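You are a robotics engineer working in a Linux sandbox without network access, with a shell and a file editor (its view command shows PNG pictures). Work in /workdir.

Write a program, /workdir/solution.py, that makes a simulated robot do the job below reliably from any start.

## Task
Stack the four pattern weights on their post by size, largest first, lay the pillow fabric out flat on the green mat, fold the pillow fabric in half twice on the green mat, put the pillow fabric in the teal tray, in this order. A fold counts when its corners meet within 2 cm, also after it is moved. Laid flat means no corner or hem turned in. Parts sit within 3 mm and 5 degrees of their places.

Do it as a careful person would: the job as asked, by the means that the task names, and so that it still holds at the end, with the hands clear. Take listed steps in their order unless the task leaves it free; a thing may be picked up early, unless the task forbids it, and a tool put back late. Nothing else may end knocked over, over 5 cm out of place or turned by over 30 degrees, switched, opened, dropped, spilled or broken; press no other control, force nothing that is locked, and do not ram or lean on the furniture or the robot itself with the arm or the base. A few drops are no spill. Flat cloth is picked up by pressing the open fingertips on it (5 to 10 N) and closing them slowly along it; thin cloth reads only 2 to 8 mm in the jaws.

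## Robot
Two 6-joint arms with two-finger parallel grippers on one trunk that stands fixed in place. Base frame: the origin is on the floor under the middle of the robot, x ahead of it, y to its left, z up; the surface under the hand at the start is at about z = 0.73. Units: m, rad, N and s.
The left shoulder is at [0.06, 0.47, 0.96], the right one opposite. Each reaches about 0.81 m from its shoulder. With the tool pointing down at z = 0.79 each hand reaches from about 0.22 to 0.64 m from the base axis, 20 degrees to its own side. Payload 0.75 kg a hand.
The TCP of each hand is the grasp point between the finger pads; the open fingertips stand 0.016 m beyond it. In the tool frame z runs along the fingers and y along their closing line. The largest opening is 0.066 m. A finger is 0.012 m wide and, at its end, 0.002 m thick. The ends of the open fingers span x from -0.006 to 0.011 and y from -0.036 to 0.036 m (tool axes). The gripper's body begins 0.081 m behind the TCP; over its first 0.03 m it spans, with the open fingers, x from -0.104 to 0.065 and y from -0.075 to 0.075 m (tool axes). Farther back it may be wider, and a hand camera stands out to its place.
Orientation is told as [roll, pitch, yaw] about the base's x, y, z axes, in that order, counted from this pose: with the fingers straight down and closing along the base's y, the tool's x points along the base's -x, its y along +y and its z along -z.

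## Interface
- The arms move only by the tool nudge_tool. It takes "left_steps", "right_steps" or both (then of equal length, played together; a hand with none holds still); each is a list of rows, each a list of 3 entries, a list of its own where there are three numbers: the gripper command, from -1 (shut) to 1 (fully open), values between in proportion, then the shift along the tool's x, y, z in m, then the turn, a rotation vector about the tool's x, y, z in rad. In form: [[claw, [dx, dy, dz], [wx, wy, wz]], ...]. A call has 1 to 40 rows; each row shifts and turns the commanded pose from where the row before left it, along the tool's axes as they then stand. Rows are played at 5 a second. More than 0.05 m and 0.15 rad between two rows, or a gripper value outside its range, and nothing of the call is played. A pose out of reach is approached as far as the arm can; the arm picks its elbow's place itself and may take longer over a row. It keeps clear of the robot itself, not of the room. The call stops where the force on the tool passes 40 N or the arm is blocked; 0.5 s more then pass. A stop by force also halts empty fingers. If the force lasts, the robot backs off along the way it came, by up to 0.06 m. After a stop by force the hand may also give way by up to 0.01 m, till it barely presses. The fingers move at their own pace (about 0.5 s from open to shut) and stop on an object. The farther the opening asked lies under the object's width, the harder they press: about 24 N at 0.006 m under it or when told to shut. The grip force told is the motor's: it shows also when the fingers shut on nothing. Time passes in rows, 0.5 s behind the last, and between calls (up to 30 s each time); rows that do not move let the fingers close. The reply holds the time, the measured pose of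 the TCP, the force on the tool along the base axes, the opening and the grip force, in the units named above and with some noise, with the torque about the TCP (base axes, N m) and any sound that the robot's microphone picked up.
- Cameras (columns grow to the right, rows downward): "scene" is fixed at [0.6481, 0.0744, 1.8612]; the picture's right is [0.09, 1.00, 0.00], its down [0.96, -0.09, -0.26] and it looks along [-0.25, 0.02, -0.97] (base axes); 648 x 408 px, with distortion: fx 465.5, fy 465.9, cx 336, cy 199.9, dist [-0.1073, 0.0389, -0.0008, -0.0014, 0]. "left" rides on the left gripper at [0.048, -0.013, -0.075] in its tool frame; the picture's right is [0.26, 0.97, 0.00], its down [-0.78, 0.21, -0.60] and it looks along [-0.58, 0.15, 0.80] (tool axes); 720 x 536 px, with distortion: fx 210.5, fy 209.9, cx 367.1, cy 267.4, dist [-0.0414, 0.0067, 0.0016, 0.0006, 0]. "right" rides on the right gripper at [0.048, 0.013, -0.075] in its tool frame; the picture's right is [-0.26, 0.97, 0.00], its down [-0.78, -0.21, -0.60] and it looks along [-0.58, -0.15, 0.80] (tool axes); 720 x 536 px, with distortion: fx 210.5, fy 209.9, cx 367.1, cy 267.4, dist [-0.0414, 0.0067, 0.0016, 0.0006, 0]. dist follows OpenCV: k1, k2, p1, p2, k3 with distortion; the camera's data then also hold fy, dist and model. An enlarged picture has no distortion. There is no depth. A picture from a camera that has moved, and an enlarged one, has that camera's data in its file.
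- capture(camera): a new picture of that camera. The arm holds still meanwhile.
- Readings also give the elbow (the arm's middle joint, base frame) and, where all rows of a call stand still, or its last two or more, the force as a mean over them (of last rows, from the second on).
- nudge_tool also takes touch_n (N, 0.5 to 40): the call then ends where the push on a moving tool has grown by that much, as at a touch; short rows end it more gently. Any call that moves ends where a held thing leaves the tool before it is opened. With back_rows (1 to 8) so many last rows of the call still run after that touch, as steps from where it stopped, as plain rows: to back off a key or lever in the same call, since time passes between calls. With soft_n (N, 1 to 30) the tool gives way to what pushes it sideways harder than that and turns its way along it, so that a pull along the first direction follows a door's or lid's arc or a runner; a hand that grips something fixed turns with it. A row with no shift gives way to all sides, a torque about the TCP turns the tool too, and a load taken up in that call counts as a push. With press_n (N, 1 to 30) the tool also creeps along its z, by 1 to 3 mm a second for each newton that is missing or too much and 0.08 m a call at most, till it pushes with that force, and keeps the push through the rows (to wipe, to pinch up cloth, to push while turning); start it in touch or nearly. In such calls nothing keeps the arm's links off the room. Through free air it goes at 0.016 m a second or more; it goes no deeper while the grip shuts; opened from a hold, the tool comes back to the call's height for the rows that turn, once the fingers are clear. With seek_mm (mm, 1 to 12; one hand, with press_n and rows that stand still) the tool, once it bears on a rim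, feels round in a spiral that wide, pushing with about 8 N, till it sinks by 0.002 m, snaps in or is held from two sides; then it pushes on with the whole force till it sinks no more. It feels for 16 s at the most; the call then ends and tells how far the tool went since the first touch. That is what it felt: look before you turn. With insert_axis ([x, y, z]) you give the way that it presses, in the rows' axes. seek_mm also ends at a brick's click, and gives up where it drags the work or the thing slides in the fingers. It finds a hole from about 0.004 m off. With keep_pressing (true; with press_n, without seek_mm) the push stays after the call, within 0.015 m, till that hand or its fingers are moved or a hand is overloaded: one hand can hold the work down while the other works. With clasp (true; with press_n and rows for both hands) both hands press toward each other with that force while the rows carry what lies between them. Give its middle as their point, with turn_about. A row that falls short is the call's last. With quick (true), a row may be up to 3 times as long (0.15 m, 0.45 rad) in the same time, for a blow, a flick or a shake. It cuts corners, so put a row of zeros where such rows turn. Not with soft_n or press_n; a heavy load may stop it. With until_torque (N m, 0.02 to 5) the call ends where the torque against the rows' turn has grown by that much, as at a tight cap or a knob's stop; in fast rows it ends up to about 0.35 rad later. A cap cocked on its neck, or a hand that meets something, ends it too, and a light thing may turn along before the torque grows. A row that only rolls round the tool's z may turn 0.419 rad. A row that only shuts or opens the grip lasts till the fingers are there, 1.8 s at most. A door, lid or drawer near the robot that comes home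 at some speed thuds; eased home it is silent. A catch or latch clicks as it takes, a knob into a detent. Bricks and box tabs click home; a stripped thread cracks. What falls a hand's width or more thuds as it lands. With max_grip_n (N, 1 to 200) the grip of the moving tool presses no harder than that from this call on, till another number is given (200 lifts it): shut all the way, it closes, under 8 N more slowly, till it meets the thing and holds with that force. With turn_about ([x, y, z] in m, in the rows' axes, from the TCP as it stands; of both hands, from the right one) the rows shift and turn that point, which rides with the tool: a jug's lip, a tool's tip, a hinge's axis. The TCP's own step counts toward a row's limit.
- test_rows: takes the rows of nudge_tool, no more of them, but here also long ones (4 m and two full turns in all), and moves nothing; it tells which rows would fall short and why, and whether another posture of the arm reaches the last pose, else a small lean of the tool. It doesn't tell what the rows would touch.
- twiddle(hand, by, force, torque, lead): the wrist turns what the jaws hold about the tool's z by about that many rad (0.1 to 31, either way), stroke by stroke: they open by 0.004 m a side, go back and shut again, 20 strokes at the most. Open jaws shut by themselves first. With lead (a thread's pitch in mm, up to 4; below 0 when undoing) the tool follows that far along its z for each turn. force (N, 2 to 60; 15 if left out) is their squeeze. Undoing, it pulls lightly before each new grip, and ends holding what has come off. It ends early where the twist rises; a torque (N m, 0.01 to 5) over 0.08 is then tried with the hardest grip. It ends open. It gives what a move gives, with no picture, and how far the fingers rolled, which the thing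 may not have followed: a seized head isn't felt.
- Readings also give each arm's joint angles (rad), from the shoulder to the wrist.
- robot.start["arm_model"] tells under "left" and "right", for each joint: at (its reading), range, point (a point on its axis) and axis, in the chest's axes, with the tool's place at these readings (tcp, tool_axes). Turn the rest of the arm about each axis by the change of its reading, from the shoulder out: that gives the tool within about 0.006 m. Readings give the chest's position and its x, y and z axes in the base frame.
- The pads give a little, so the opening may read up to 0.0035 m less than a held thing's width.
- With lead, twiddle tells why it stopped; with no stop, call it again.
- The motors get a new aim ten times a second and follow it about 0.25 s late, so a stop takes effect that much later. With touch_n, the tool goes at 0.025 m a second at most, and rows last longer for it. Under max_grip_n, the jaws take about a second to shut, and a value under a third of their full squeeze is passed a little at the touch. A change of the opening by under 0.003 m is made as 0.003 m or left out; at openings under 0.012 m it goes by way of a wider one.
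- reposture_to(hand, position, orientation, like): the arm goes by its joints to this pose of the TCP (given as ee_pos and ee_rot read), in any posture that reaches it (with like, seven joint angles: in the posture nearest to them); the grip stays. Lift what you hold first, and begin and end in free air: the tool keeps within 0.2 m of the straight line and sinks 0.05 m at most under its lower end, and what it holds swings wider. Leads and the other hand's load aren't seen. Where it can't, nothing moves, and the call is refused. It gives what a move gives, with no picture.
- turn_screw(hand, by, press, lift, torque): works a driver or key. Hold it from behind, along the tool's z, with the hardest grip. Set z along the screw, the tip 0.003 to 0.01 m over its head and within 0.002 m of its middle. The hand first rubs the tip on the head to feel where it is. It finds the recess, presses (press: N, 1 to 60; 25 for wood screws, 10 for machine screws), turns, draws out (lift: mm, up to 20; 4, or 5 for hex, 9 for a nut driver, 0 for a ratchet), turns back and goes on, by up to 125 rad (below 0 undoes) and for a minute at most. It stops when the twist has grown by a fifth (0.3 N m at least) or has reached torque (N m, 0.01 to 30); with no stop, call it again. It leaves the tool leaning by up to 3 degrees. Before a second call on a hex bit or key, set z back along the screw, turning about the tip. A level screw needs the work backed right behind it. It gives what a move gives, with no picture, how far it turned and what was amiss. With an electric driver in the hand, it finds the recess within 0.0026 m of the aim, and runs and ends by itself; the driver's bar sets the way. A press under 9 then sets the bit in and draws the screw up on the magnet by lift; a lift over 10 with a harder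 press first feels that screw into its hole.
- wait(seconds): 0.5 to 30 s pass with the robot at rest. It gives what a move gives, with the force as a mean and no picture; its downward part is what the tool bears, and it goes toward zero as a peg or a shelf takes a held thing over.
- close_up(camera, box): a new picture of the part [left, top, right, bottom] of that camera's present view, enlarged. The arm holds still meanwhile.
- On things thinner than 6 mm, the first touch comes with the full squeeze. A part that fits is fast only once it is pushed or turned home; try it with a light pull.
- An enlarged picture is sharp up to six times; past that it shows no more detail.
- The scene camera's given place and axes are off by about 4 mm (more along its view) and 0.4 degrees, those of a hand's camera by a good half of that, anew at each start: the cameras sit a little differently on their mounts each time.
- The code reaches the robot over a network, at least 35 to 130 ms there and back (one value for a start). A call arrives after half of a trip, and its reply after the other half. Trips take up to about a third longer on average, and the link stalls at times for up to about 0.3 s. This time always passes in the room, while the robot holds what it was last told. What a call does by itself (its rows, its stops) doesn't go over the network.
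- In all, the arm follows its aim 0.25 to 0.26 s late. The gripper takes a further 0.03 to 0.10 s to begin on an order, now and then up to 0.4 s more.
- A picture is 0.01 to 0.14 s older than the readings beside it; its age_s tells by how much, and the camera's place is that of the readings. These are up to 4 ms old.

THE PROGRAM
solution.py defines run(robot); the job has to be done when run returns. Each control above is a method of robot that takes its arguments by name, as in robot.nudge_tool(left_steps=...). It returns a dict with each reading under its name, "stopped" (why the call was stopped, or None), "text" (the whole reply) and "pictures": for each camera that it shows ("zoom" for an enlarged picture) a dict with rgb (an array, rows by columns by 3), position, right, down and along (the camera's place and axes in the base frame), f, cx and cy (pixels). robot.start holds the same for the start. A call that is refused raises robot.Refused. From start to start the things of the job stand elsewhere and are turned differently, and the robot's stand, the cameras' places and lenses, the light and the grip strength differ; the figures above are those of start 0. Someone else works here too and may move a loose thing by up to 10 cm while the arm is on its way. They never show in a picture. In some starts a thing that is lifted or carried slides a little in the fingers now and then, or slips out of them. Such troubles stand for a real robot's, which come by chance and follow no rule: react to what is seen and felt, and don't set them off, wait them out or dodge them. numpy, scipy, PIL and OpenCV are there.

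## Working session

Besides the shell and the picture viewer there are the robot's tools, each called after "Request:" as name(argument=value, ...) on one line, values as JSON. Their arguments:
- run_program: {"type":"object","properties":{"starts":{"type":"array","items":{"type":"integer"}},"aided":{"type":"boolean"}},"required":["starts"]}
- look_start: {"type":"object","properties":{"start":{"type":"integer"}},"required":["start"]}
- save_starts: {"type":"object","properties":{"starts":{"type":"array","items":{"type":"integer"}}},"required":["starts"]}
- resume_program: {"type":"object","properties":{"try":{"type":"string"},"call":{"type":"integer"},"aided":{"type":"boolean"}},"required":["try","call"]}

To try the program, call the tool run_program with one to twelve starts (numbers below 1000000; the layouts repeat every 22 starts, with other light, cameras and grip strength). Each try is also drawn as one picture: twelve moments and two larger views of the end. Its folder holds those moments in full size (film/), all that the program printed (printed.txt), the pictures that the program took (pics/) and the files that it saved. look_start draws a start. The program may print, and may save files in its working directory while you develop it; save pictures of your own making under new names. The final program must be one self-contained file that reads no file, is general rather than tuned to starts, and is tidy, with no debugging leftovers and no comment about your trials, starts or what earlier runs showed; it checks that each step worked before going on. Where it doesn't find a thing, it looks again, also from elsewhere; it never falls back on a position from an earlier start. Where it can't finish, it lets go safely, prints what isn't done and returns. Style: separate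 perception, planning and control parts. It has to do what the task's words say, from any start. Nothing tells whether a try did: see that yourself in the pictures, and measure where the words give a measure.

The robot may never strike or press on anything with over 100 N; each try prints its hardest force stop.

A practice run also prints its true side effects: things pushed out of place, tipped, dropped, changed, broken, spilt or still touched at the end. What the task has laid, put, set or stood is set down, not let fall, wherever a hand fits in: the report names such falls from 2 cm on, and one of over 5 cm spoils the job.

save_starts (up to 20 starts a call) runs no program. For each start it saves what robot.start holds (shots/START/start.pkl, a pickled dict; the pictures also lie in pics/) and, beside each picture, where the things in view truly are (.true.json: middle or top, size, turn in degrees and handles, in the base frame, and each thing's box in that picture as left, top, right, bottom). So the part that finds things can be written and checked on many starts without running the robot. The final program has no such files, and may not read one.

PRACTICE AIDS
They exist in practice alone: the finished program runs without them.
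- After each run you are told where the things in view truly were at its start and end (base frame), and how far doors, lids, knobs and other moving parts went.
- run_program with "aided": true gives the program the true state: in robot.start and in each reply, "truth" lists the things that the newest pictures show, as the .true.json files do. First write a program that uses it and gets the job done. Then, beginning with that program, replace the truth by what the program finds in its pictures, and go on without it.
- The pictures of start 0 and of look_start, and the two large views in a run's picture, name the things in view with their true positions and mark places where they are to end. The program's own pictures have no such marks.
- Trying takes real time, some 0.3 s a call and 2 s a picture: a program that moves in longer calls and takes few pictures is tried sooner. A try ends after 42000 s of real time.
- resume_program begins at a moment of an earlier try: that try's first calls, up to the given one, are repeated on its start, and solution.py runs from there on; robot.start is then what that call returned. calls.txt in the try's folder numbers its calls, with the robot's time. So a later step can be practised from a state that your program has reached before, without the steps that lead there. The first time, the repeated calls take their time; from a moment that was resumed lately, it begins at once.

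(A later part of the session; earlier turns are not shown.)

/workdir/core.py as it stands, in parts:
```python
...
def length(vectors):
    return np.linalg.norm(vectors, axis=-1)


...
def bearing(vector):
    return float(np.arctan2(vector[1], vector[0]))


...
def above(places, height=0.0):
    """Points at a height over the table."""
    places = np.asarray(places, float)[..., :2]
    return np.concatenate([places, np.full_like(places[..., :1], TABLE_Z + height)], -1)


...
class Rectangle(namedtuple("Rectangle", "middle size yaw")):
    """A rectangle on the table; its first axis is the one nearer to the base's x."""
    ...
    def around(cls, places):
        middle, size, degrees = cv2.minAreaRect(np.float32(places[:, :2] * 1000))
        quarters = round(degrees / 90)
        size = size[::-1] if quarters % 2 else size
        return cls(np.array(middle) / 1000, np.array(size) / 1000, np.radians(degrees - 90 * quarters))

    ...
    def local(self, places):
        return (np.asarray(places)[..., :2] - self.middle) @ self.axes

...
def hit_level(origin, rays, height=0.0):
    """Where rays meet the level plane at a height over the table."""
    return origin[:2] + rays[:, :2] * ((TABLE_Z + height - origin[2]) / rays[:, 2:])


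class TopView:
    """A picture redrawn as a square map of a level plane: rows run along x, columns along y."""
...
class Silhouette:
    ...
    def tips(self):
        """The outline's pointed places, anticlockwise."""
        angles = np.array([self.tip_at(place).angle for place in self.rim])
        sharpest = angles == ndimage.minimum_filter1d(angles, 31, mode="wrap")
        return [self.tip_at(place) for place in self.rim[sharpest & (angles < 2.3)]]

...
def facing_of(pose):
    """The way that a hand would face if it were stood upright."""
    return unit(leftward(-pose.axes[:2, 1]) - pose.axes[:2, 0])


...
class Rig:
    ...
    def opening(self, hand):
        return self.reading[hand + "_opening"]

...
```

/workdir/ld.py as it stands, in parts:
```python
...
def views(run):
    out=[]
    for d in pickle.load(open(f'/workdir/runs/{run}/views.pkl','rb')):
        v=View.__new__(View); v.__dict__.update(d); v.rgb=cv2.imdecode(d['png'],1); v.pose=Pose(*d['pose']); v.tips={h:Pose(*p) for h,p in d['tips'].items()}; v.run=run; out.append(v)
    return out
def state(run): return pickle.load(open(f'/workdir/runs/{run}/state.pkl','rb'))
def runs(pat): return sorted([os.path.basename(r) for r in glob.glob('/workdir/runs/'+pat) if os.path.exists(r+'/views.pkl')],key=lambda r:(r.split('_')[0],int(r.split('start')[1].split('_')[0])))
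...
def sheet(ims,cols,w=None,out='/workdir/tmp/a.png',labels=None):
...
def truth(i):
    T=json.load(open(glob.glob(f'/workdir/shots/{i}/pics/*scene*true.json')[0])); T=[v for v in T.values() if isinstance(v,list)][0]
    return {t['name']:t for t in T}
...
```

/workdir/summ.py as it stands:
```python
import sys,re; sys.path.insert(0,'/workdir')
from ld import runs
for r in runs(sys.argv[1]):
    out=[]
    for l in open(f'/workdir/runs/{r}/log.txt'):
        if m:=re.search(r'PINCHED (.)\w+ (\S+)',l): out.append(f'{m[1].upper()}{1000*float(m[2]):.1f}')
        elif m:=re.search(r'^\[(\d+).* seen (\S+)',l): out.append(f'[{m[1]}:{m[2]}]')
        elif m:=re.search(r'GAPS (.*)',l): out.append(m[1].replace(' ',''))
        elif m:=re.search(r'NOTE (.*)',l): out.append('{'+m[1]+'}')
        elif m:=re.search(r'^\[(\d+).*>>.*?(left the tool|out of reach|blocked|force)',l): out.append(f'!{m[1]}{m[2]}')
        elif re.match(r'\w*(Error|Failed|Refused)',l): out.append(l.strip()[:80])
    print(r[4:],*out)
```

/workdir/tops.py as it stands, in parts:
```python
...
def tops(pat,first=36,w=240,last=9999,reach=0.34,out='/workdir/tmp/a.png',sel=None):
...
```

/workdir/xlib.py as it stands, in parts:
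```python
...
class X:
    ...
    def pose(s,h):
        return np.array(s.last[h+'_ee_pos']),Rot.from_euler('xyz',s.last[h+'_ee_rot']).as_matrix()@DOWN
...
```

```bash
cd /workdir && python3 tops.py '024*' 40 240 130 && grep -n -m3 -B12 -A6 "out of reach" runs/024_start1/log.txt | cut -c1-330 | head -60
```

```text
56-[44 45s 85r]    left [0.5689 0.3657 0.737 ] err [-0.5  3.3 -0.7] [0.2 0.4 0.2] F [-12.1, 3.2, 6.4] o 0.0439 q [0.17 1.17 0.68 0.09 1.63 0.23]
57-[46 48s 101r] PINCHED left 0.0034
58-[51 59s 159r]    fabric [[0.452, 0.093, 0.73], [0.419, 0.138, 0.757], [0.351, 0.252, 0.837], [0.424, 0.036, 0.731]] open 0.15 top 0.879 {}
59-[51 59s 159r]    seen 0.015 Rectangle(middle=array([0.4399, 0.145 ]), size=array([0.1255, 0.2089]), yaw=np.float64(0.17348274091307384))
60-[55 65s 186r]    right [0.4263 0.0726 0.7344] err [-1.5 -1.3 -2.7] [-0.4  0.1  0.3] F [-5.2, -8.8, 4.1] o 0.052 q [ 1.07  1.14  0.78 -0.38  0.92  0.87]
61-[56 66s 190r]    right [0.4281 0.0762 0.7346] err [ 0.3  2.3 -0.8] [ 0.3 -0.2  0.6] F [0.9, 3.0, 2.4] o 0.052 q [ 1.07  1.15  0.76 -0.38  0.91  0.87]
62-[57 66s 192r]    right [0.4281 0.0762 0.7345] err [0.3 2.3 1.3] [ 0.3 -0.2  0.6] F [1.0, 1.4, 5.5] o 0.052 q [ 1.07  1.15  0.76 -0.38  0.91  0.87]
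63-[58 67s 195r]    right [0.4282 0.0762 0.7345] err [0.4 2.3 2.4] [ 0.3 -0.2  0.6] F [-4.8, -7.0, 6.0] o 0.052 q [ 1.07  1.15  0.76 -0.38  0.91  0.87]
64-[59 70s 205r]    >> nudge_tool ['stopped in row 1 (right hand): the held thing left the tool; the commanded pose is now the measured one']
65-[59 70s 205r] STOP stopped in row 1 (right hand): the held thing left the tool; the commanded pose is now the measured one
66-[61 71s 212r] PINCHED right 0.002
67-[62 71s 213r] NOTE chord 0.19
68:[63 73s 219r]    >> nudge_tool ['left hand out of reach, approached as far as the arm can: row 3 (row 3: the arm would meet the other arm; short by 0.007 m and 0.0 rad)']
69-[71 88s 267r]    fabric [[0.463, -0.082, 0.732], [0.424, 0.159, 0.731], [0.407, -0.066, 0.731], [0.403, -0.255, 0.827]] open 0.37 top 0.854 {}
70-[71 88s 267r]    seen 0.0533 Rectangle(middle=array([ 0.4024, -0.0724]), size=array([0.1951, 0.4467]), yaw=np.float64(-0.3754122367469108))
71-[75 93s 279r]    left [0.4236 0.1198 0.8203] err [-2.5  5.5 97.1] [-2.2 -2.2 -0. ] F [-4.2, 4.6, 1.0] o 0.0503 q [ 0.78  0.61  1.42 -0.    1.03  0.59]
72-[76 94s 281r]    left [0.4244 0.1191 0.8189] err [-1.7  4.8 98.4] [-2.3 -2.4 -0. ] F [-3.4, 4.9, 0.9] o 0.0503 q [ 0.78  0.62  1.42 -0.    1.03  0.59]
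73-[77 95s 283r]    left [0.4245 0.1188 0.8157] err [-1.7  4.5 97.8] [-2.3 -2.2 -0. ] F [-3.6, 3.5, 1.5] o 0.0503 q [ 0.78  0.62  1.42 -0.    1.02  0.59]
74-[78 96s 284r]    left [0.4251 0.1183 0.8135] err [-1.1  4.  98.1] [-2.3 -2.2  0.1] F [-4.4, 4.1, 2.2] o 0.0503 q [ 0.78  0.63  1.42 -0.    1.02  0.59]
75-[80 98s 289r] PINCHED left 0.0027
76-[81 98s 290r] NOTE chord 0.37
77-[82 101s 298r] NOTE l3:439 r3:16
78:[83 103s 304r]    >> nudge_tool ['left hand out of reach, approached as far as the arm can: row 6 (row 6: the arm is stretched; short by 0.03 m and 0.07 rad)']
79-[88 108s 314r]    fabric [[0.749, -0.22, 0.731], [0.503, -0.04, 0.731], [0.516, -0.309, 0.747], [0.652, -0.296, 0.731]] open 0.35 top 0.805 {}
80-[88 108s 314r]    seen 0.0503 Rectangle(middle=array([ 0.6233, -0.1706]), size=array([0.274 , 0.2901]), yaw=np.float64(0.15435863105948527))
81:[88 108s 314r] NOTE MISHAP a tip of the fabric is out of reach
82-[89 110s 315r]    >> nudge_tool ['left hand out of reach, approached as far as the arm can: row 1 (row 1: the arm is stretched; short by 0.008 m and 0.0 rad)']
83-[91 112s 316r]    >> nudge_tool ['left hand out of reach, approached as far as the arm can: row 1 (row 1: the arm is stretched; short by 0.012 m and 0.0 rad)']
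84-[95 116s 320r]    fabric [[0.749, -0.22, 0.731], [0.503, -0.04, 0.731], [0.516, -0.309, 0.747], [0.652, -0.296, 0.731]] open 0.35 top 0.805 {}
85-[95 116s 320r]    seen 0.0503 Rectangle(middle=array([ 0.6193, -0.1684]), size=array([0.2657, 0.2992]), yaw=np.float64(0.24085752069877048))
86-[95 116s 320r]    GAPS [304, 269, 137, 123, 249, 296]
87-[95 116s 320r] NOTE SSbS 14 -82
```

View /workdir/tmp/a.png

```text
read_image /workdir/tmp/a.png failed: ret.returncode=1, ret.stderr=b'convert: the picture is 5520x2880 pixels; each side may be at most 4096\n'
```

```bash
cd /workdir && cat > tmp/t1.py <<'E'
import sys; sys.path.insert(0,'/workdir')
from ld import *
import tops as T
_v=T.views
T.views=lambda r:[v for v in _v(r) if v.kind=='scene_view' and v.focal[0]>600]
T.tops(sys.argv[1],int(sys.argv[2]),int(sys.argv[3]),sel=slice(0,int(sys.argv[4])))
E
python3 tmp/t1.py '024_start[0-5]' 40 240 8; sed -n 66,75p runs/024_start1/log.txt | cut -c1-200; sed -n 60,76p runs/024_start1/calls.txt | cut -c1-250
```

```text
[61 71s 212r] PINCHED right 0.002
[62 71s 213r] NOTE chord 0.19
[63 73s 219r]    >> nudge_tool ['left hand out of reach, approached as far as the arm can: row 3 (row 3: the arm would meet the other arm; short by 0.007 m and 0.0 rad)']
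[71 88s 267r]    fabric [[0.463, -0.082, 0.732], [0.424, 0.159, 0.731], [0.407, -0.066, 0.731], [0.403, -0.255, 0.827]] open 0.37 top 0.854 {}
[71 88s 267r]    seen 0.0533 Rectangle(middle=array([ 0.4024, -0.0724]), size=array([0.1951, 0.4467]), yaw=np.float64(-0.3754122367469108))
[75 93s 279r]    left [0.4236 0.1198 0.8203] err [-2.5  5.5 97.1] [-2.2 -2.2 -0. ] F [-4.2, 4.6, 1.0] o 0.0503 q [ 0.78  0.61  1.42 -0.    1.03  0.59]
[76 94s 281r]    left [0.4244 0.1191 0.8189] err [-1.7  4.8 98.4] [-2.3 -2.4 -0. ] F [-3.4, 4.9, 0.9] o 0.0503 q [ 0.78  0.62  1.42 -0.    1.03  0.59]
[77 95s 283r]    left [0.4245 0.1188 0.8157] err [-1.7  4.5 97.8] [-2.3 -2.2 -0. ] F [-3.6, 3.5, 1.5] o 0.0503 q [ 0.78  0.62  1.42 -0.    1.02  0.59]
[78 96s 284r]    left [0.4251 0.1183 0.8135] err [-1.1  4.  98.1] [-2.3 -2.2  0.1] F [-4.4, 4.1, 2.2] o 0.0503 q [ 0.78  0.63  1.42 -0.    1.02  0.59]
[80 98s 289r] PINCHED left 0.0027
60 70.4 s nudge_tool
61 71.4 s nudge_tool
62 71.5 s capture
63 72.8 s nudge_tool
64 74.8 s nudge_tool
65 75.8 s nudge_tool
66 78.1 s nudge_tool
67 78.9 s reposture_to
68 83.3 s nudge_tool
69 87.6 s nudge_tool
70 87.7 s capture
71 87.9 s close_up
72 90.7 s nudge_tool
73 90.8 s capture
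74 92.1 s nudge_tool
75 93.1 s nudge_tool
76 93.9 s nudge_tool
```

View /workdir/tmp/a.png

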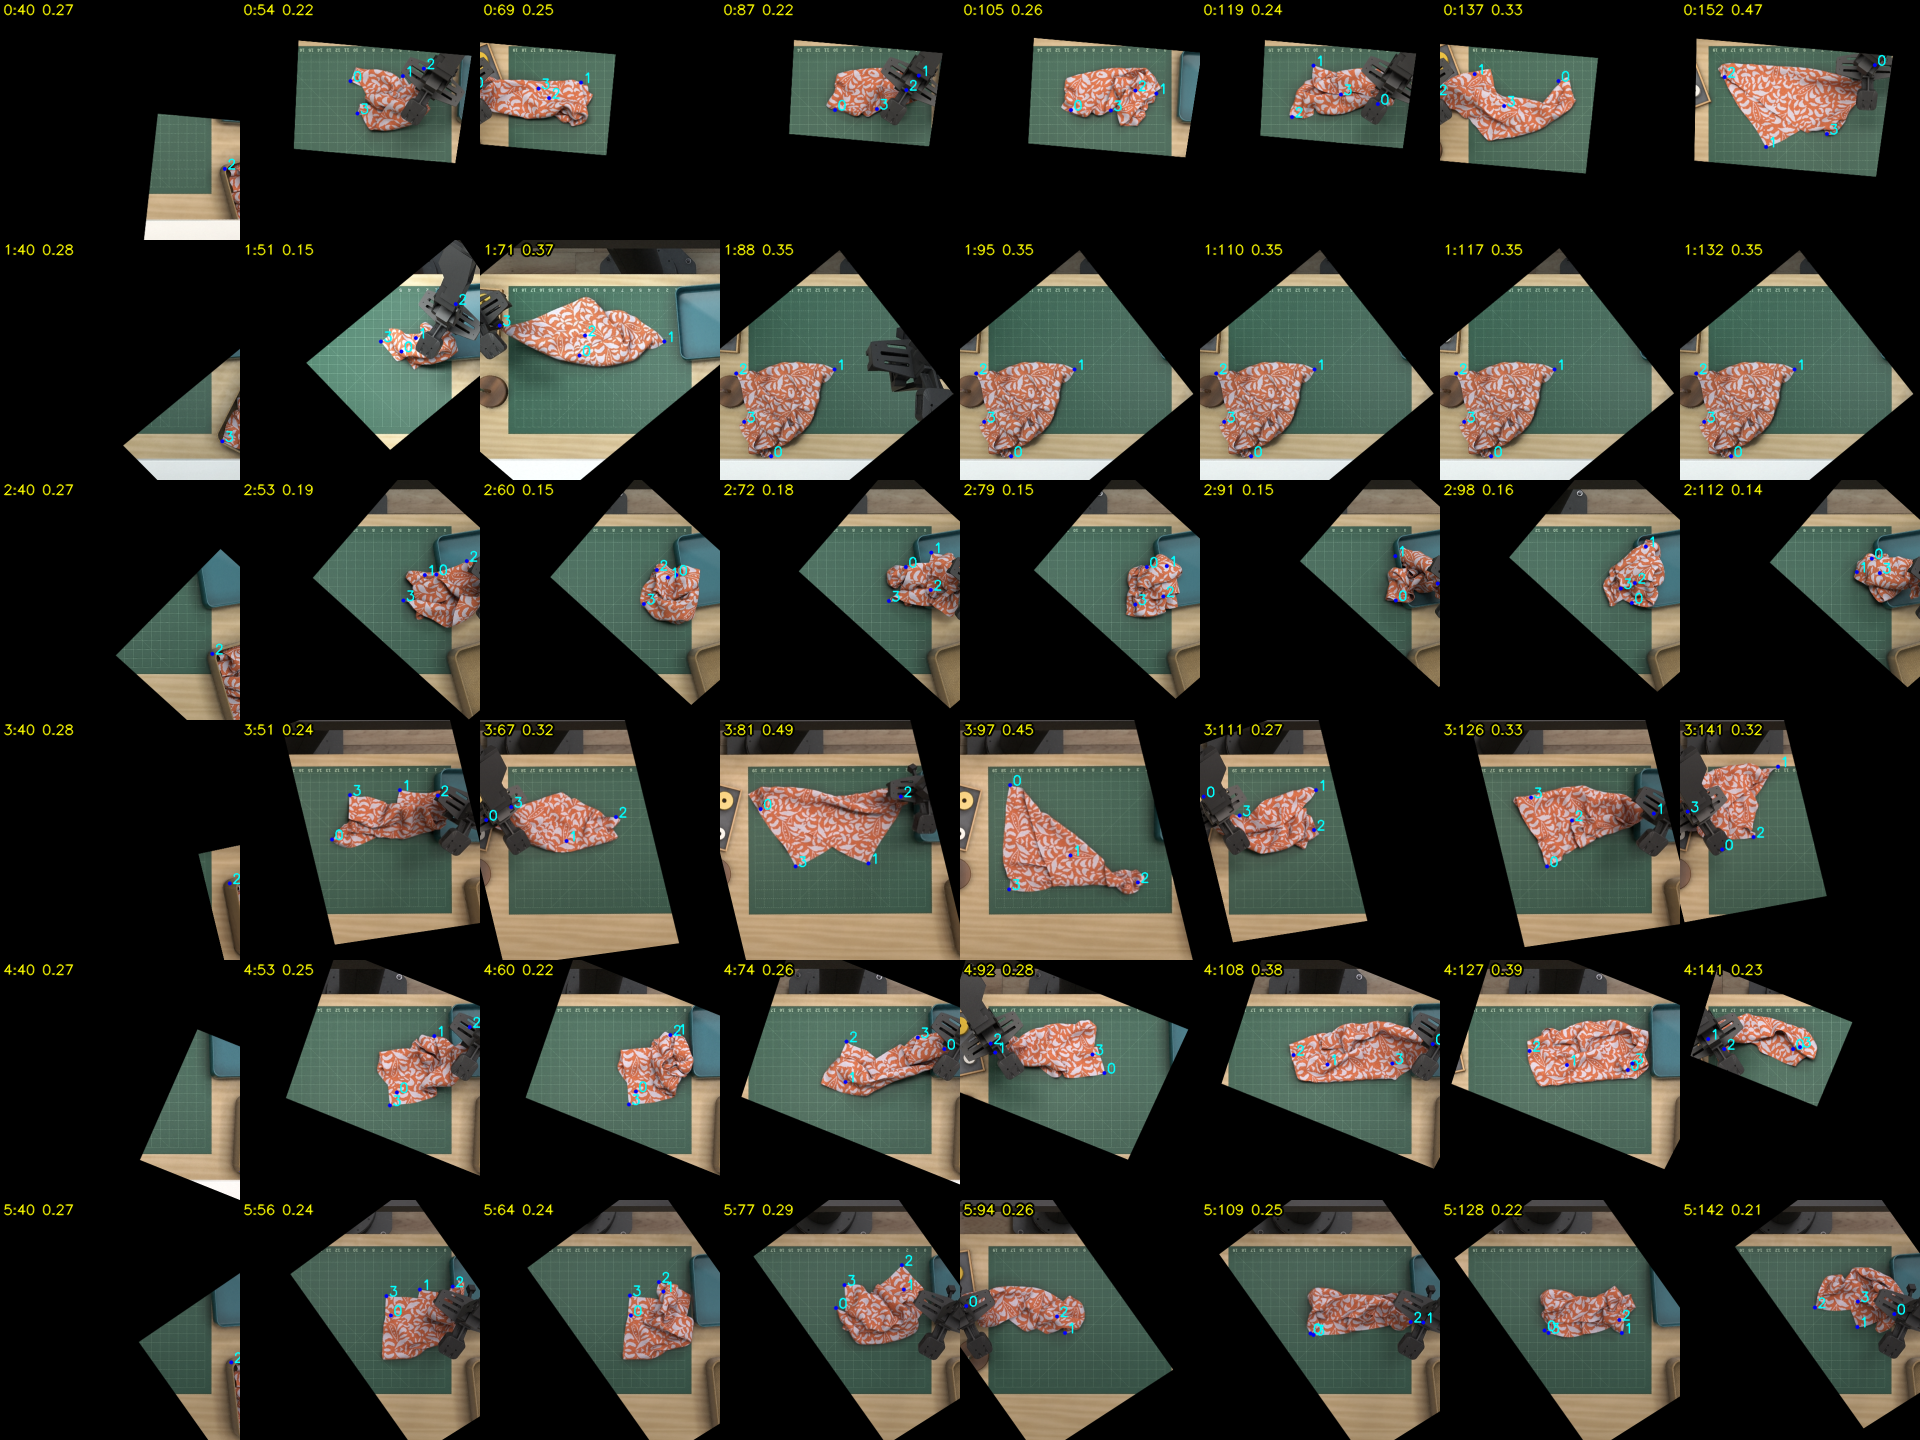

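```bash
cd /workdir && cat e13.py | head -80; python3 summ.py '018*' | cut -c1-420; ls runs | cut -c1-3 | uniq -c | tr '\n' ' '; ls runs/024_start0 runs/024_start0/film
```

```text
STARTS=[0,1,2,3,4,5,8,7,10,13,16,18]
def shut(rig,hand):
    ask=[0.002,0.003,0.004][KEEP['v']%3]
    t=Spy.t; rig.set_jaws({hand:ask})
    log('NOTE',f"o{1000*rig.opening(hand):.1f} F{rig.reading[hand+'_gripper_force']}")
def pinch_up(rig,hand,pose):
    press_down(rig,hand,pose); shut(rig,hand)
    rig.move({hand:raised(pose,0.04)},speed=0.1); rig.hand_view(hand)
    C=np.array(Spy.truth['pillow fabric']['own_corners'])+KEEP['off']; d=length(C-rig.tip(hand).point)
    ok=(d.min()<0.06 and C[d.argmin(),2]>0.745) or rig.opening(hand)>rig.jaws[hand]+0.0008
    log('PINCHED',hand,rig.opening(hand),rig.reading[hand+'_gripper_force'])
    if not ok: log('NOTE miss')
    return ok
def release(rig):
    for h in HANDS: press_down(rig,h,Pose(above(rig.goal(h).point,0.002),rig.goal(h).axes))
    rig.set_jaws(dict.fromkeys(HANDS,0.056),rows=5); let_go(rig,HANDS,0.056)
def spread(robot):
    rig,mat,v,obstacles,spot=begin(robot); ahead,across=spot.axes.T
    rough=[Bite(0.03,0.048,0,2*Q),Bite(0.036,0.056,0,2*Q),Bite(0.036,0.054)] if v<6 else [Bite(0.042,0.05,0,2*Q),Bite(0.036,0.056,0,2*Q),Bite(0.036,0.054)]
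    draw_out(rig,spot,'left'); seen=look_at_fabric(rig,mat)
    tip=seen.tip_at(seen.rim[np.argmax(length(seen.rim-rig.goal('left').point[:2]))])
    assert take_tip(rig,'right',tip,rough,later('right',0),obstacles)
    hang_up(rig,spot,0.39,0.36,0,obstacles); rig.hand_view('left'); log('NOTE',held_corners(rig))
    lay_down(rig,spot,-0.11,-1,0.39,0.26,0.04,0,obstacles)
    let_go(rig,['left']); park(rig,['left']); seen=look_at_fabric(rig,mat)
    assert take_tip(rig,'left',trailing_corner(seen,ahead,rig.goal('right').point[:2]),rough,later('left',-Q),obstacles)
    hang_up(rig,spot,0.35,0.38,-Q,obstacles,'left'); rig.hand_view('left'); log('NOTE',held_corners(rig))
    lay_down(rig,spot,0.13,1,0.35,0.295,0.015,-Q,obstacles)
    let_go(rig,HANDS,0.056); park(rig); seen=look_at_fabric(rig,mat); gaps()
    for way in (-1,1,-1):
        if seen.area<0.09: return
        c=seen.corners()
        for h,tip in zip(HANDS[::-1],c[1:3] if way>0 else c[::3]):
            s=SIDE[h]*way
            assert take_tip(rig,h,tip,[Bite(0.032,0.048,s*0.015,-s*Q)]+rough[1:],later(h,-way*Q),obstacles)
            if h=='right': rig.move({h:Pose(rig.goal(h).point+[0,0.03,0],rig.goal(h).axes)})
        hang_up(rig,spot,0.35,0.36,-way*Q,obstacles); rig.hand_view('left'); log('NOTE',held_corners(rig))
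        lay_down(rig,spot,way*0.14,way,0.36,0.3,0.006,-way*Q,obstacles)
        release(rig); park(rig); seen=look_at_fabric(rig,mat); gaps()
def main(robot): spread(robot)
start0 {o8.1 F7.7} L2.3 [46:0.0211] {unreachable right [0.47 0.11]} AssertionError
start1 !41left the tool {o3.4 F4.6} !42left the tool L2.7 [47:0.0301] {unreachable right [0.56 0.08]} AssertionError
start2 {o3.7 F1.0} L3.7 [46:0.0397] {o5.1 F3.9} !52left the tool R3.7 {l2:60 r2:385} [63:0.0426] {o8.2 F22.6} L7.8 !71left the tool {l1:102 r3:329} [81:0.0324] [147,249,28,99,111,244]
start3 {o8.5 F16.3} L7.3 !44left the tool [47:0.0119] {unreachable right [0.72 0.42]} AssertionError
start4 !41left the tool {o3.2 F2.4} L2.9 [47:0.023] {unreachable right [0.64 0.33]} AssertionError
start5 {o7.9 F16.8} L6.1 !44left the tool [47:0.0227] !52left the tool {o3.6 F0.1} R3.6 {miss} !62left the tool {o4.3 F0.5} R4.0 {l0:423 r1:366} [74:0.0272] {o6.5 F14.8} !83left the tool L4.7 {miss} {o9.7 F8.2} L5.0 {l3:67 r3:389} [103:0.0422] [254,112,233,140,143,338]
start7 !41left the tool {o3.2 F1.9} L2.9 [47:0.0447] {o3.0 F0.1} R2.9 {miss} {o3.0 F0.6} R3.0 {miss} !70left the tool {o3.0 F0.7} R3.0 {l2:80 r0:28} [82:0.0697] {o2.7 F1.3} L2.5 {l1:18 r0:27} [99:0.1344] [412,304,439,289,527,510] {o4.4 F6.6} !105left the tool R2.7 {miss} {o2.7 F1.5} R2.7 {o6.7 F18.6} !124left the tool L2.7 {miss} {o3.0 F1.6} L3.2 {l2:21 r3:12} !144left the tool [150:0.1325] [404,272,420,299,523,478] 
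start8 {o7.8 F10.1} L2.3 !44left the tool [47:0.0339] !52left the tool {o2.3 F2.2} R2.3 {miss} {o3.5 F7.4} R3.5 {l2:82 r0:28} [73:0.0666] {o2.1 F32.6} L2.1 {miss} {o2.1 F32.9} L2.1 {l1:23 r0:27} [101:0.1093] [393,233,418,212,439,484] {o8.5 F4.9} !107left the tool R1.8 {o2.3 F12.9} L2.3 {l2:46 r3:20} [131:0.1319] [432,298,416,303,531,508] {o2.3 F2.0} R2.3 {o2.3 F1.9} L2.3 {l1:21 r0:16} [160:0.1328] [419,305,431,310,53
start10 !41left the tool {o3.0 F30.8} L4.4 [47:0.0335] {o4.2 F2.4} R4.0 {miss} {o4.2 F1.8} R3.8 {miss} {o9.6 F9.2} !72left the tool R3.8 {l2:54 r0:40} [83:0.0506] {o3.2 F0.4} L3.2 {l3:351 r0:36} [99:0.0277] [230,108,164,205,195,80]
start13 {o8.9 F8.7} L2.4 [46:0.0329] {o3.7 F3.9} R2.5 {miss} {o9.3 F13.2} R5.0 !63left the tool {l3:420 r3:41} [73:0.0239] {unreachable left [ 0.55 -0.3 ]} AssertionError
start16 {o4.3 F7.5} L3.2 [46:0.0394] {o3.0 F4.0} R2.1 {miss} {o3.6 F13.5} R3.6 {l2:71 r0:12} [71:0.0628] {o4.5 F0.0} L3.0 {miss} {o3.4 F4.1} !86left the tool L2.7 {l1:13 r0:14} [97:0.1313] [382,307,434,300,513,502] {o2.9 F4.1} R2.5 {o2.7 F0.3} L2.7 {l2:21 r3:21} !120left the tool [129:0.1331] [424,303,424,306,538,506] {o3.4 F1.0} R3.2 {miss} !149left the tool {o3.9 F0.4} R3.2 {o1.8 F32.9} L2.6 {l1:33 r0:16} [175:0.13
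start18 {o5.6 F8.5} !42left the tool L4.1 !47left the tool {o4.4 F1.2} L4.1 [53:0.042] {o3.3 F0.6} R3.0 {miss} {o4.1 F0.5} R4.1 {l2:79 r2:443} [78:0.0442] {o4.1 F0.0} L4.1 {miss} {o4.1 F1.0} L4.1 {l1:3 r1:350} [103:0.0561] [240,262,200,152,73,185]
      1 003       1 004       3 005       6 006       6 007       8 008       1 009       1 010       1 011       1 012       8 013      12 014      12 015      12 016      12 017      12 018       1 019       1 020       1 021       1 022       6 023      12 024 runs/024_start0:
calls.txt
film
film.png
log.txt
pics
printed.txt
solution.py
state.pkl
views.pkl

runs/024_start0/film:
00_0s.png
01_36s.png
02_74s.png
03_117s.png
04_167s.png
05_230s.png
06_325s.png
07_369s.png
08_418s.png
09_467s.png
10_521s.png
11_617s.png
```

```bash
cd /workdir && python3 tmp/t1.py '018_start*' 43 160 6
```

```text
(no output)
```

View /workdir/tmp/a.png

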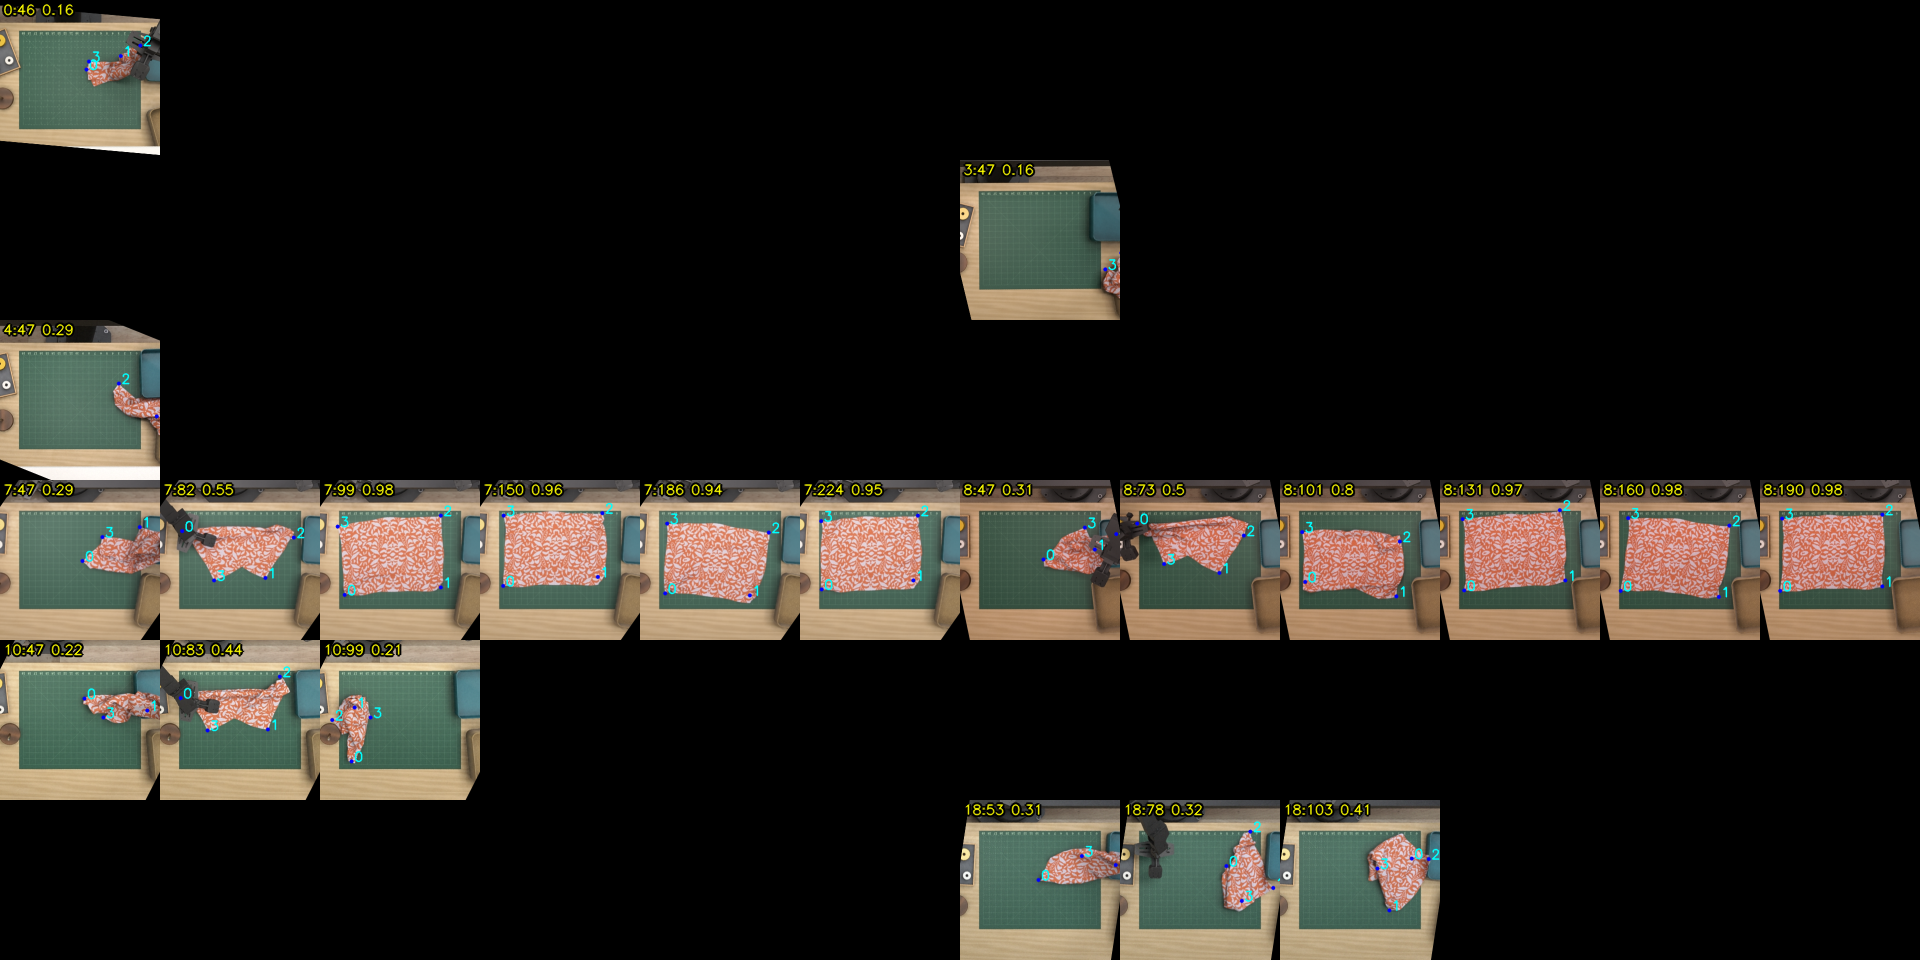

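```bash
cd /workdir && R=0.3 python3 pick.py 024 5 0:152,167 10:313,329 5:173,188 8:86,102,130,155,180,208 16:366,381,410,435,463,490,515,541
```

```text
(no output)
```

View /workdir/tmp/a.png

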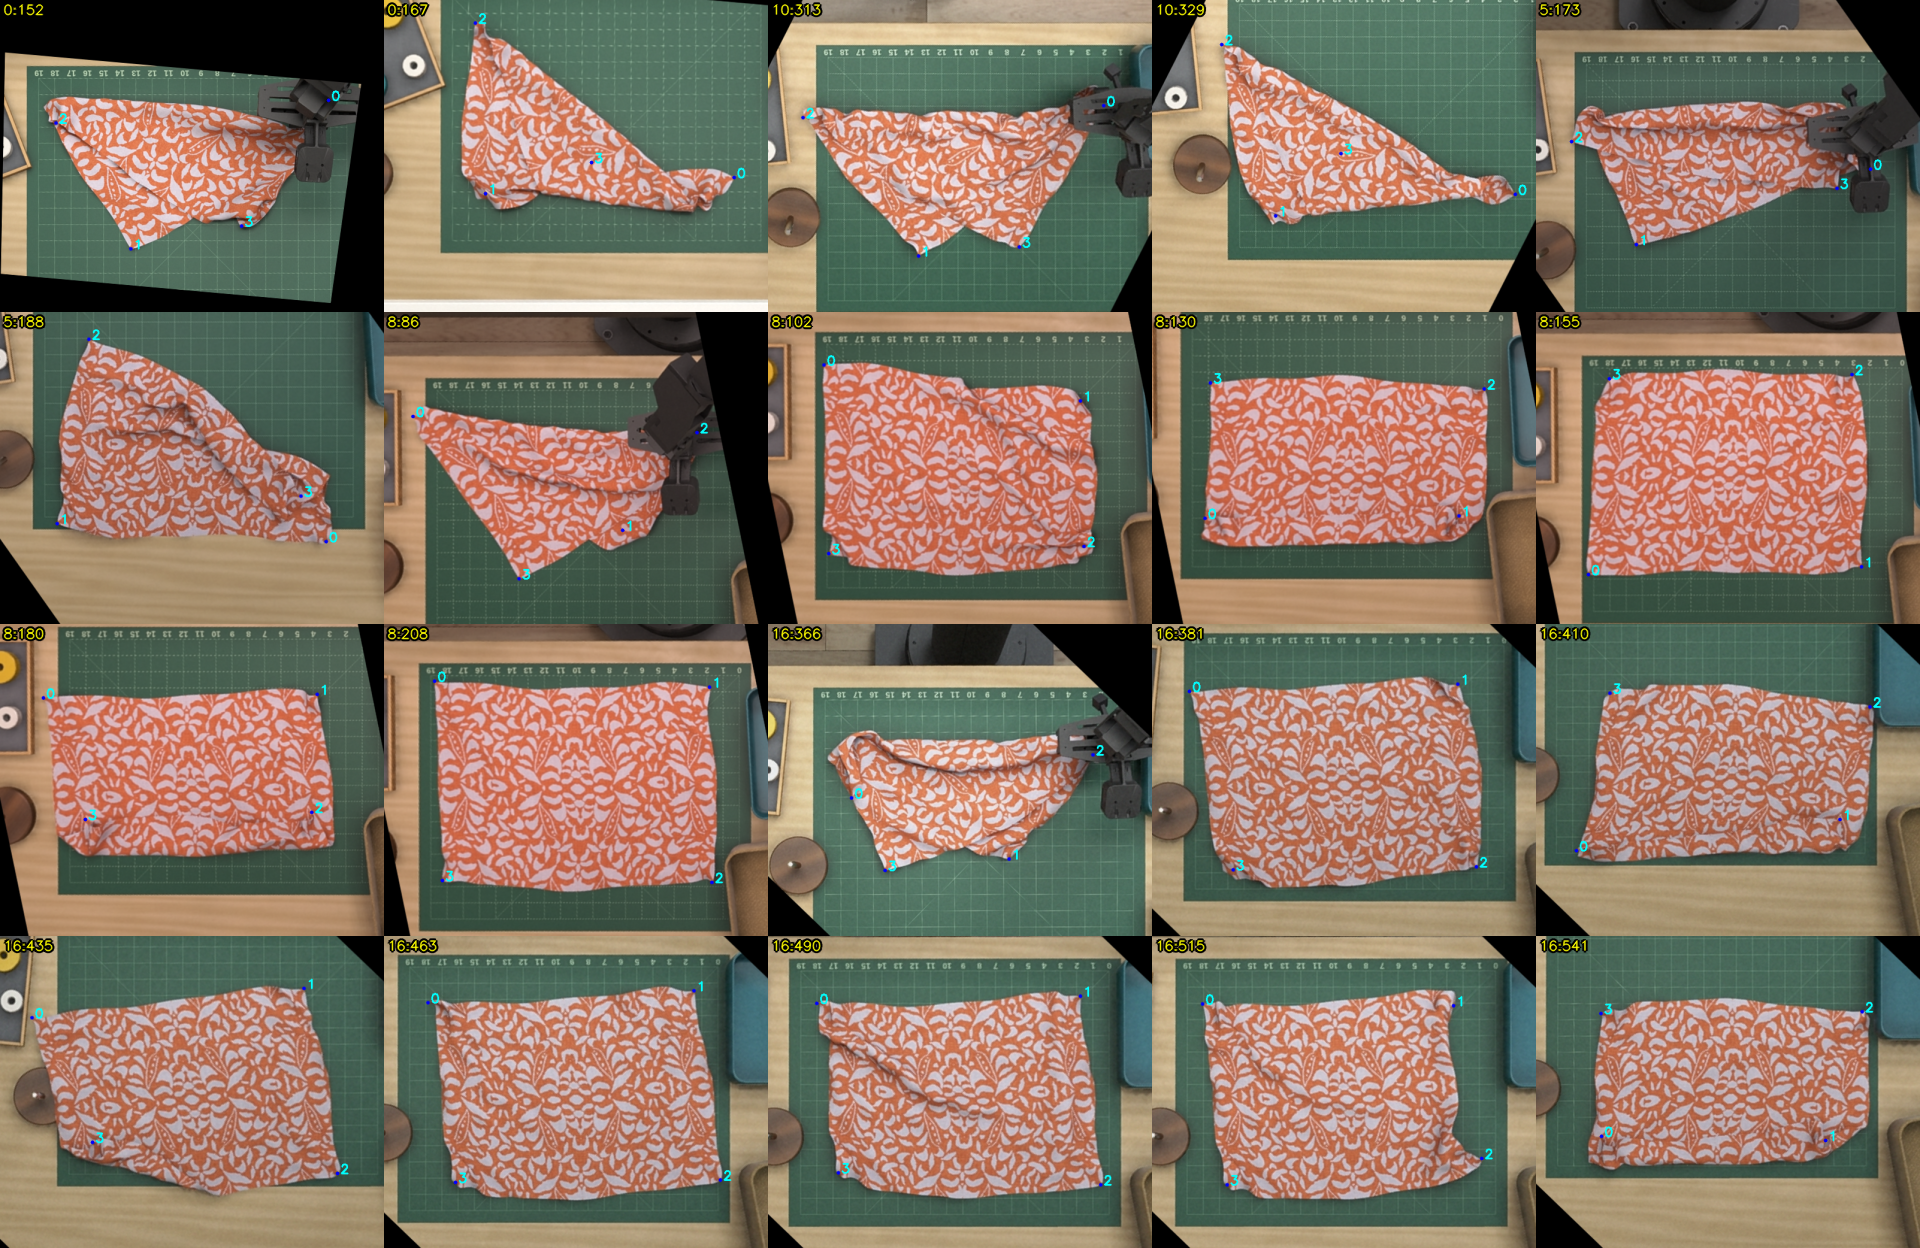

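```bash
cd /workdir && grep -n -A22 "^def begin" xb.py; cat > tmp/g1.py <<'E'
import sys,re; sys.path.insert(0,'/workdir')
from ld import *
for r in runs(sys.argv[1]):
    V=views(r); st=state(r); off=st['keep']['off']
    T=V[0].truth; B=T['remnant basket']; bk=Rectangle.around(Rectangle(np.array(B['centre'][:2])+off[:2],np.array(B['size'][:2]),np.radians(B['yaw'])).corners)
    C0=np.array(T['pillow fabric']['own_corners'])+off
    g=next((v for v in V if v.opening['left']<0.012),None)
    s=next((v for v in V if v.opening['left']<0.012 and v.kind=='scene_view' and v.focal[0]>600),None)
    if s is None: continue
    C=np.array(s.truth['pillow fabric']['own_corners'])+off; t=s.tips['left'].point
    print(r, 'c2',(1000*bk.local(C0[2])).round(),'grip',(1000*bk.local(g.tips['left'].point)).round(),'face',round(np.degrees(bearing(facing_of(g.tips['left']))-bk.yaw)),'o',g.opening['left'],'| hand',t.round(2),'d',(1000*length(C-t)).round(),s.truth['pillow fabric']['lies_open'])
E
python3 tmp/g1.py '01[678]*'; python3 tmp/g1.py '024*'
```

```text
9:def begin(robot,insets=(0.05,0.06,0.08)):
10-    rig=Rig(robot); mat=calibrate(rig); v=variant(rig,STARTS)
11-    park(rig); rig.scene_view()
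12-    off=np.r_[mat.middle-Spy.truth['green mat']['top'][:2],0]; KEEP['off']=off
13-    rig.scene_view(above(np.array([[0.25,0.15],[0.8,0.6]])))
14-    obstacles=true_obstacles(); spot=plan_spot(mat,obstacles); log(spot,'variant',v)
15-    L=rig.arms['left']; C=fab()+off
16-    d=unit((C.mean(0)-C[2])[:2])
17-    for inset in insets:
18-        P=hand_pose(L,above(C[2][:2]+inset*d,0.006),d,twist=1.5,level=True)[0]
19-        travel(rig,{'left':P},0.04); rig.move({'left':P},speed=0.12); KEEP['v']=v; shut(rig,'left'); rig.move({'left':raised(P,0.09)}); rig.hand_view('left'); log('PINCHED left',rig.opening('left'))
20-        if Spy.truth['pillow fabric']['top_z']>0.8: break
21-    GRIPS['left']=0.8
22-    return rig,mat,v,obstacles,spot
23-def stretch(rig,limit):
24-    s=draw_taut(rig,limit); rig.hand_view('left'); rig.hand_view('right'); fab(); log('NOTE',round(s,3),held_corners(rig)); return s
25-def later(h,tb): return -SIDE[h]*2*Q+SIDE[h]*tbTraceback (most recent call last):
  File "/workdir/tmp/g1.py", line 5, in <module>
    T=V[0].truth; B=T['remnant basket']; bk=Rectangle.around(Rectangle(np.array(B['centre'][:2])+off[:2],np.array(B['size'][:2]),np.radians(B['yaw'])).corners)
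                    ~^^^^^^^^^^^^^^^^^^
KeyError: 'remnant basket'
Traceback (most recent call last):
  File "/workdir/tmp/g1.py", line 5, in <module>
    T=V[0].truth; B=T['remnant basket']; bk=Rectangle.around(Rectangle(np.array(B['centre'][:2])+off[:2],np.array(B['size'][:2]),np.radians(B['yaw'])).corners)
                    ~^^^^^^^^^^^^^^^^^^
KeyError: 'remnant basket'
```

```bash
cd /workdir && cat > tmp/g2.py <<'E'
import sys,re; sys.path.insert(0,'/workdir')
from ld import *
ims=[];lab=[]
for r in ['024_start7','024_start8','024_start18','024_start0']:
    V=views(r); st=state(r); off=st['keep']['off']
    v=next(v for v in V if v.n==40); C=np.array(v.truth['pillow fabric']['own_corners'])+off
    t=TopView(v,C.mean(0)[:2],0.15,0.0004,0.02); im=t.rgb.copy()
    g=next((v for v in V if v.opening['left']<0.012),None)
    for k,c in enumerate(list(C)+[above(g.tips['left'].point,0.02)]):
        p=hit_level(v.pose.point,(c-v.pose.point)[None],0.02)[0]; q=tuple(int(x) for x in ((p[:2]-t.origin)/t.step)[::-1]); cv2.circle(im,q,4,(0,0,255),-1); cv2.putText(im,str(k),(q[0]+5,q[1]),0,0.9,(0,255,255),2)
    ims+=[im]; lab+=[r+' '+str(C[:,2].round(3))+str(v.truth['pillow fabric']['top_z'])]
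sheet(ims,2,750,labels=lab)
E
grep -n "def hit_level" -A4 src/*.py; python3 tmp/g2.py
```

```text
src/10_view.py:48:def hit_level(origin, rays, height=0.0):
src/10_view.py-49-    """Where rays meet the level plane at a height over the table."""
src/10_view.py-50-    return origin[:2] + rays[:, :2] * ((TABLE_Z + height - origin[2]) / rays[:, 2:])
src/10_view.py-51-
src/10_view.py-52-
```

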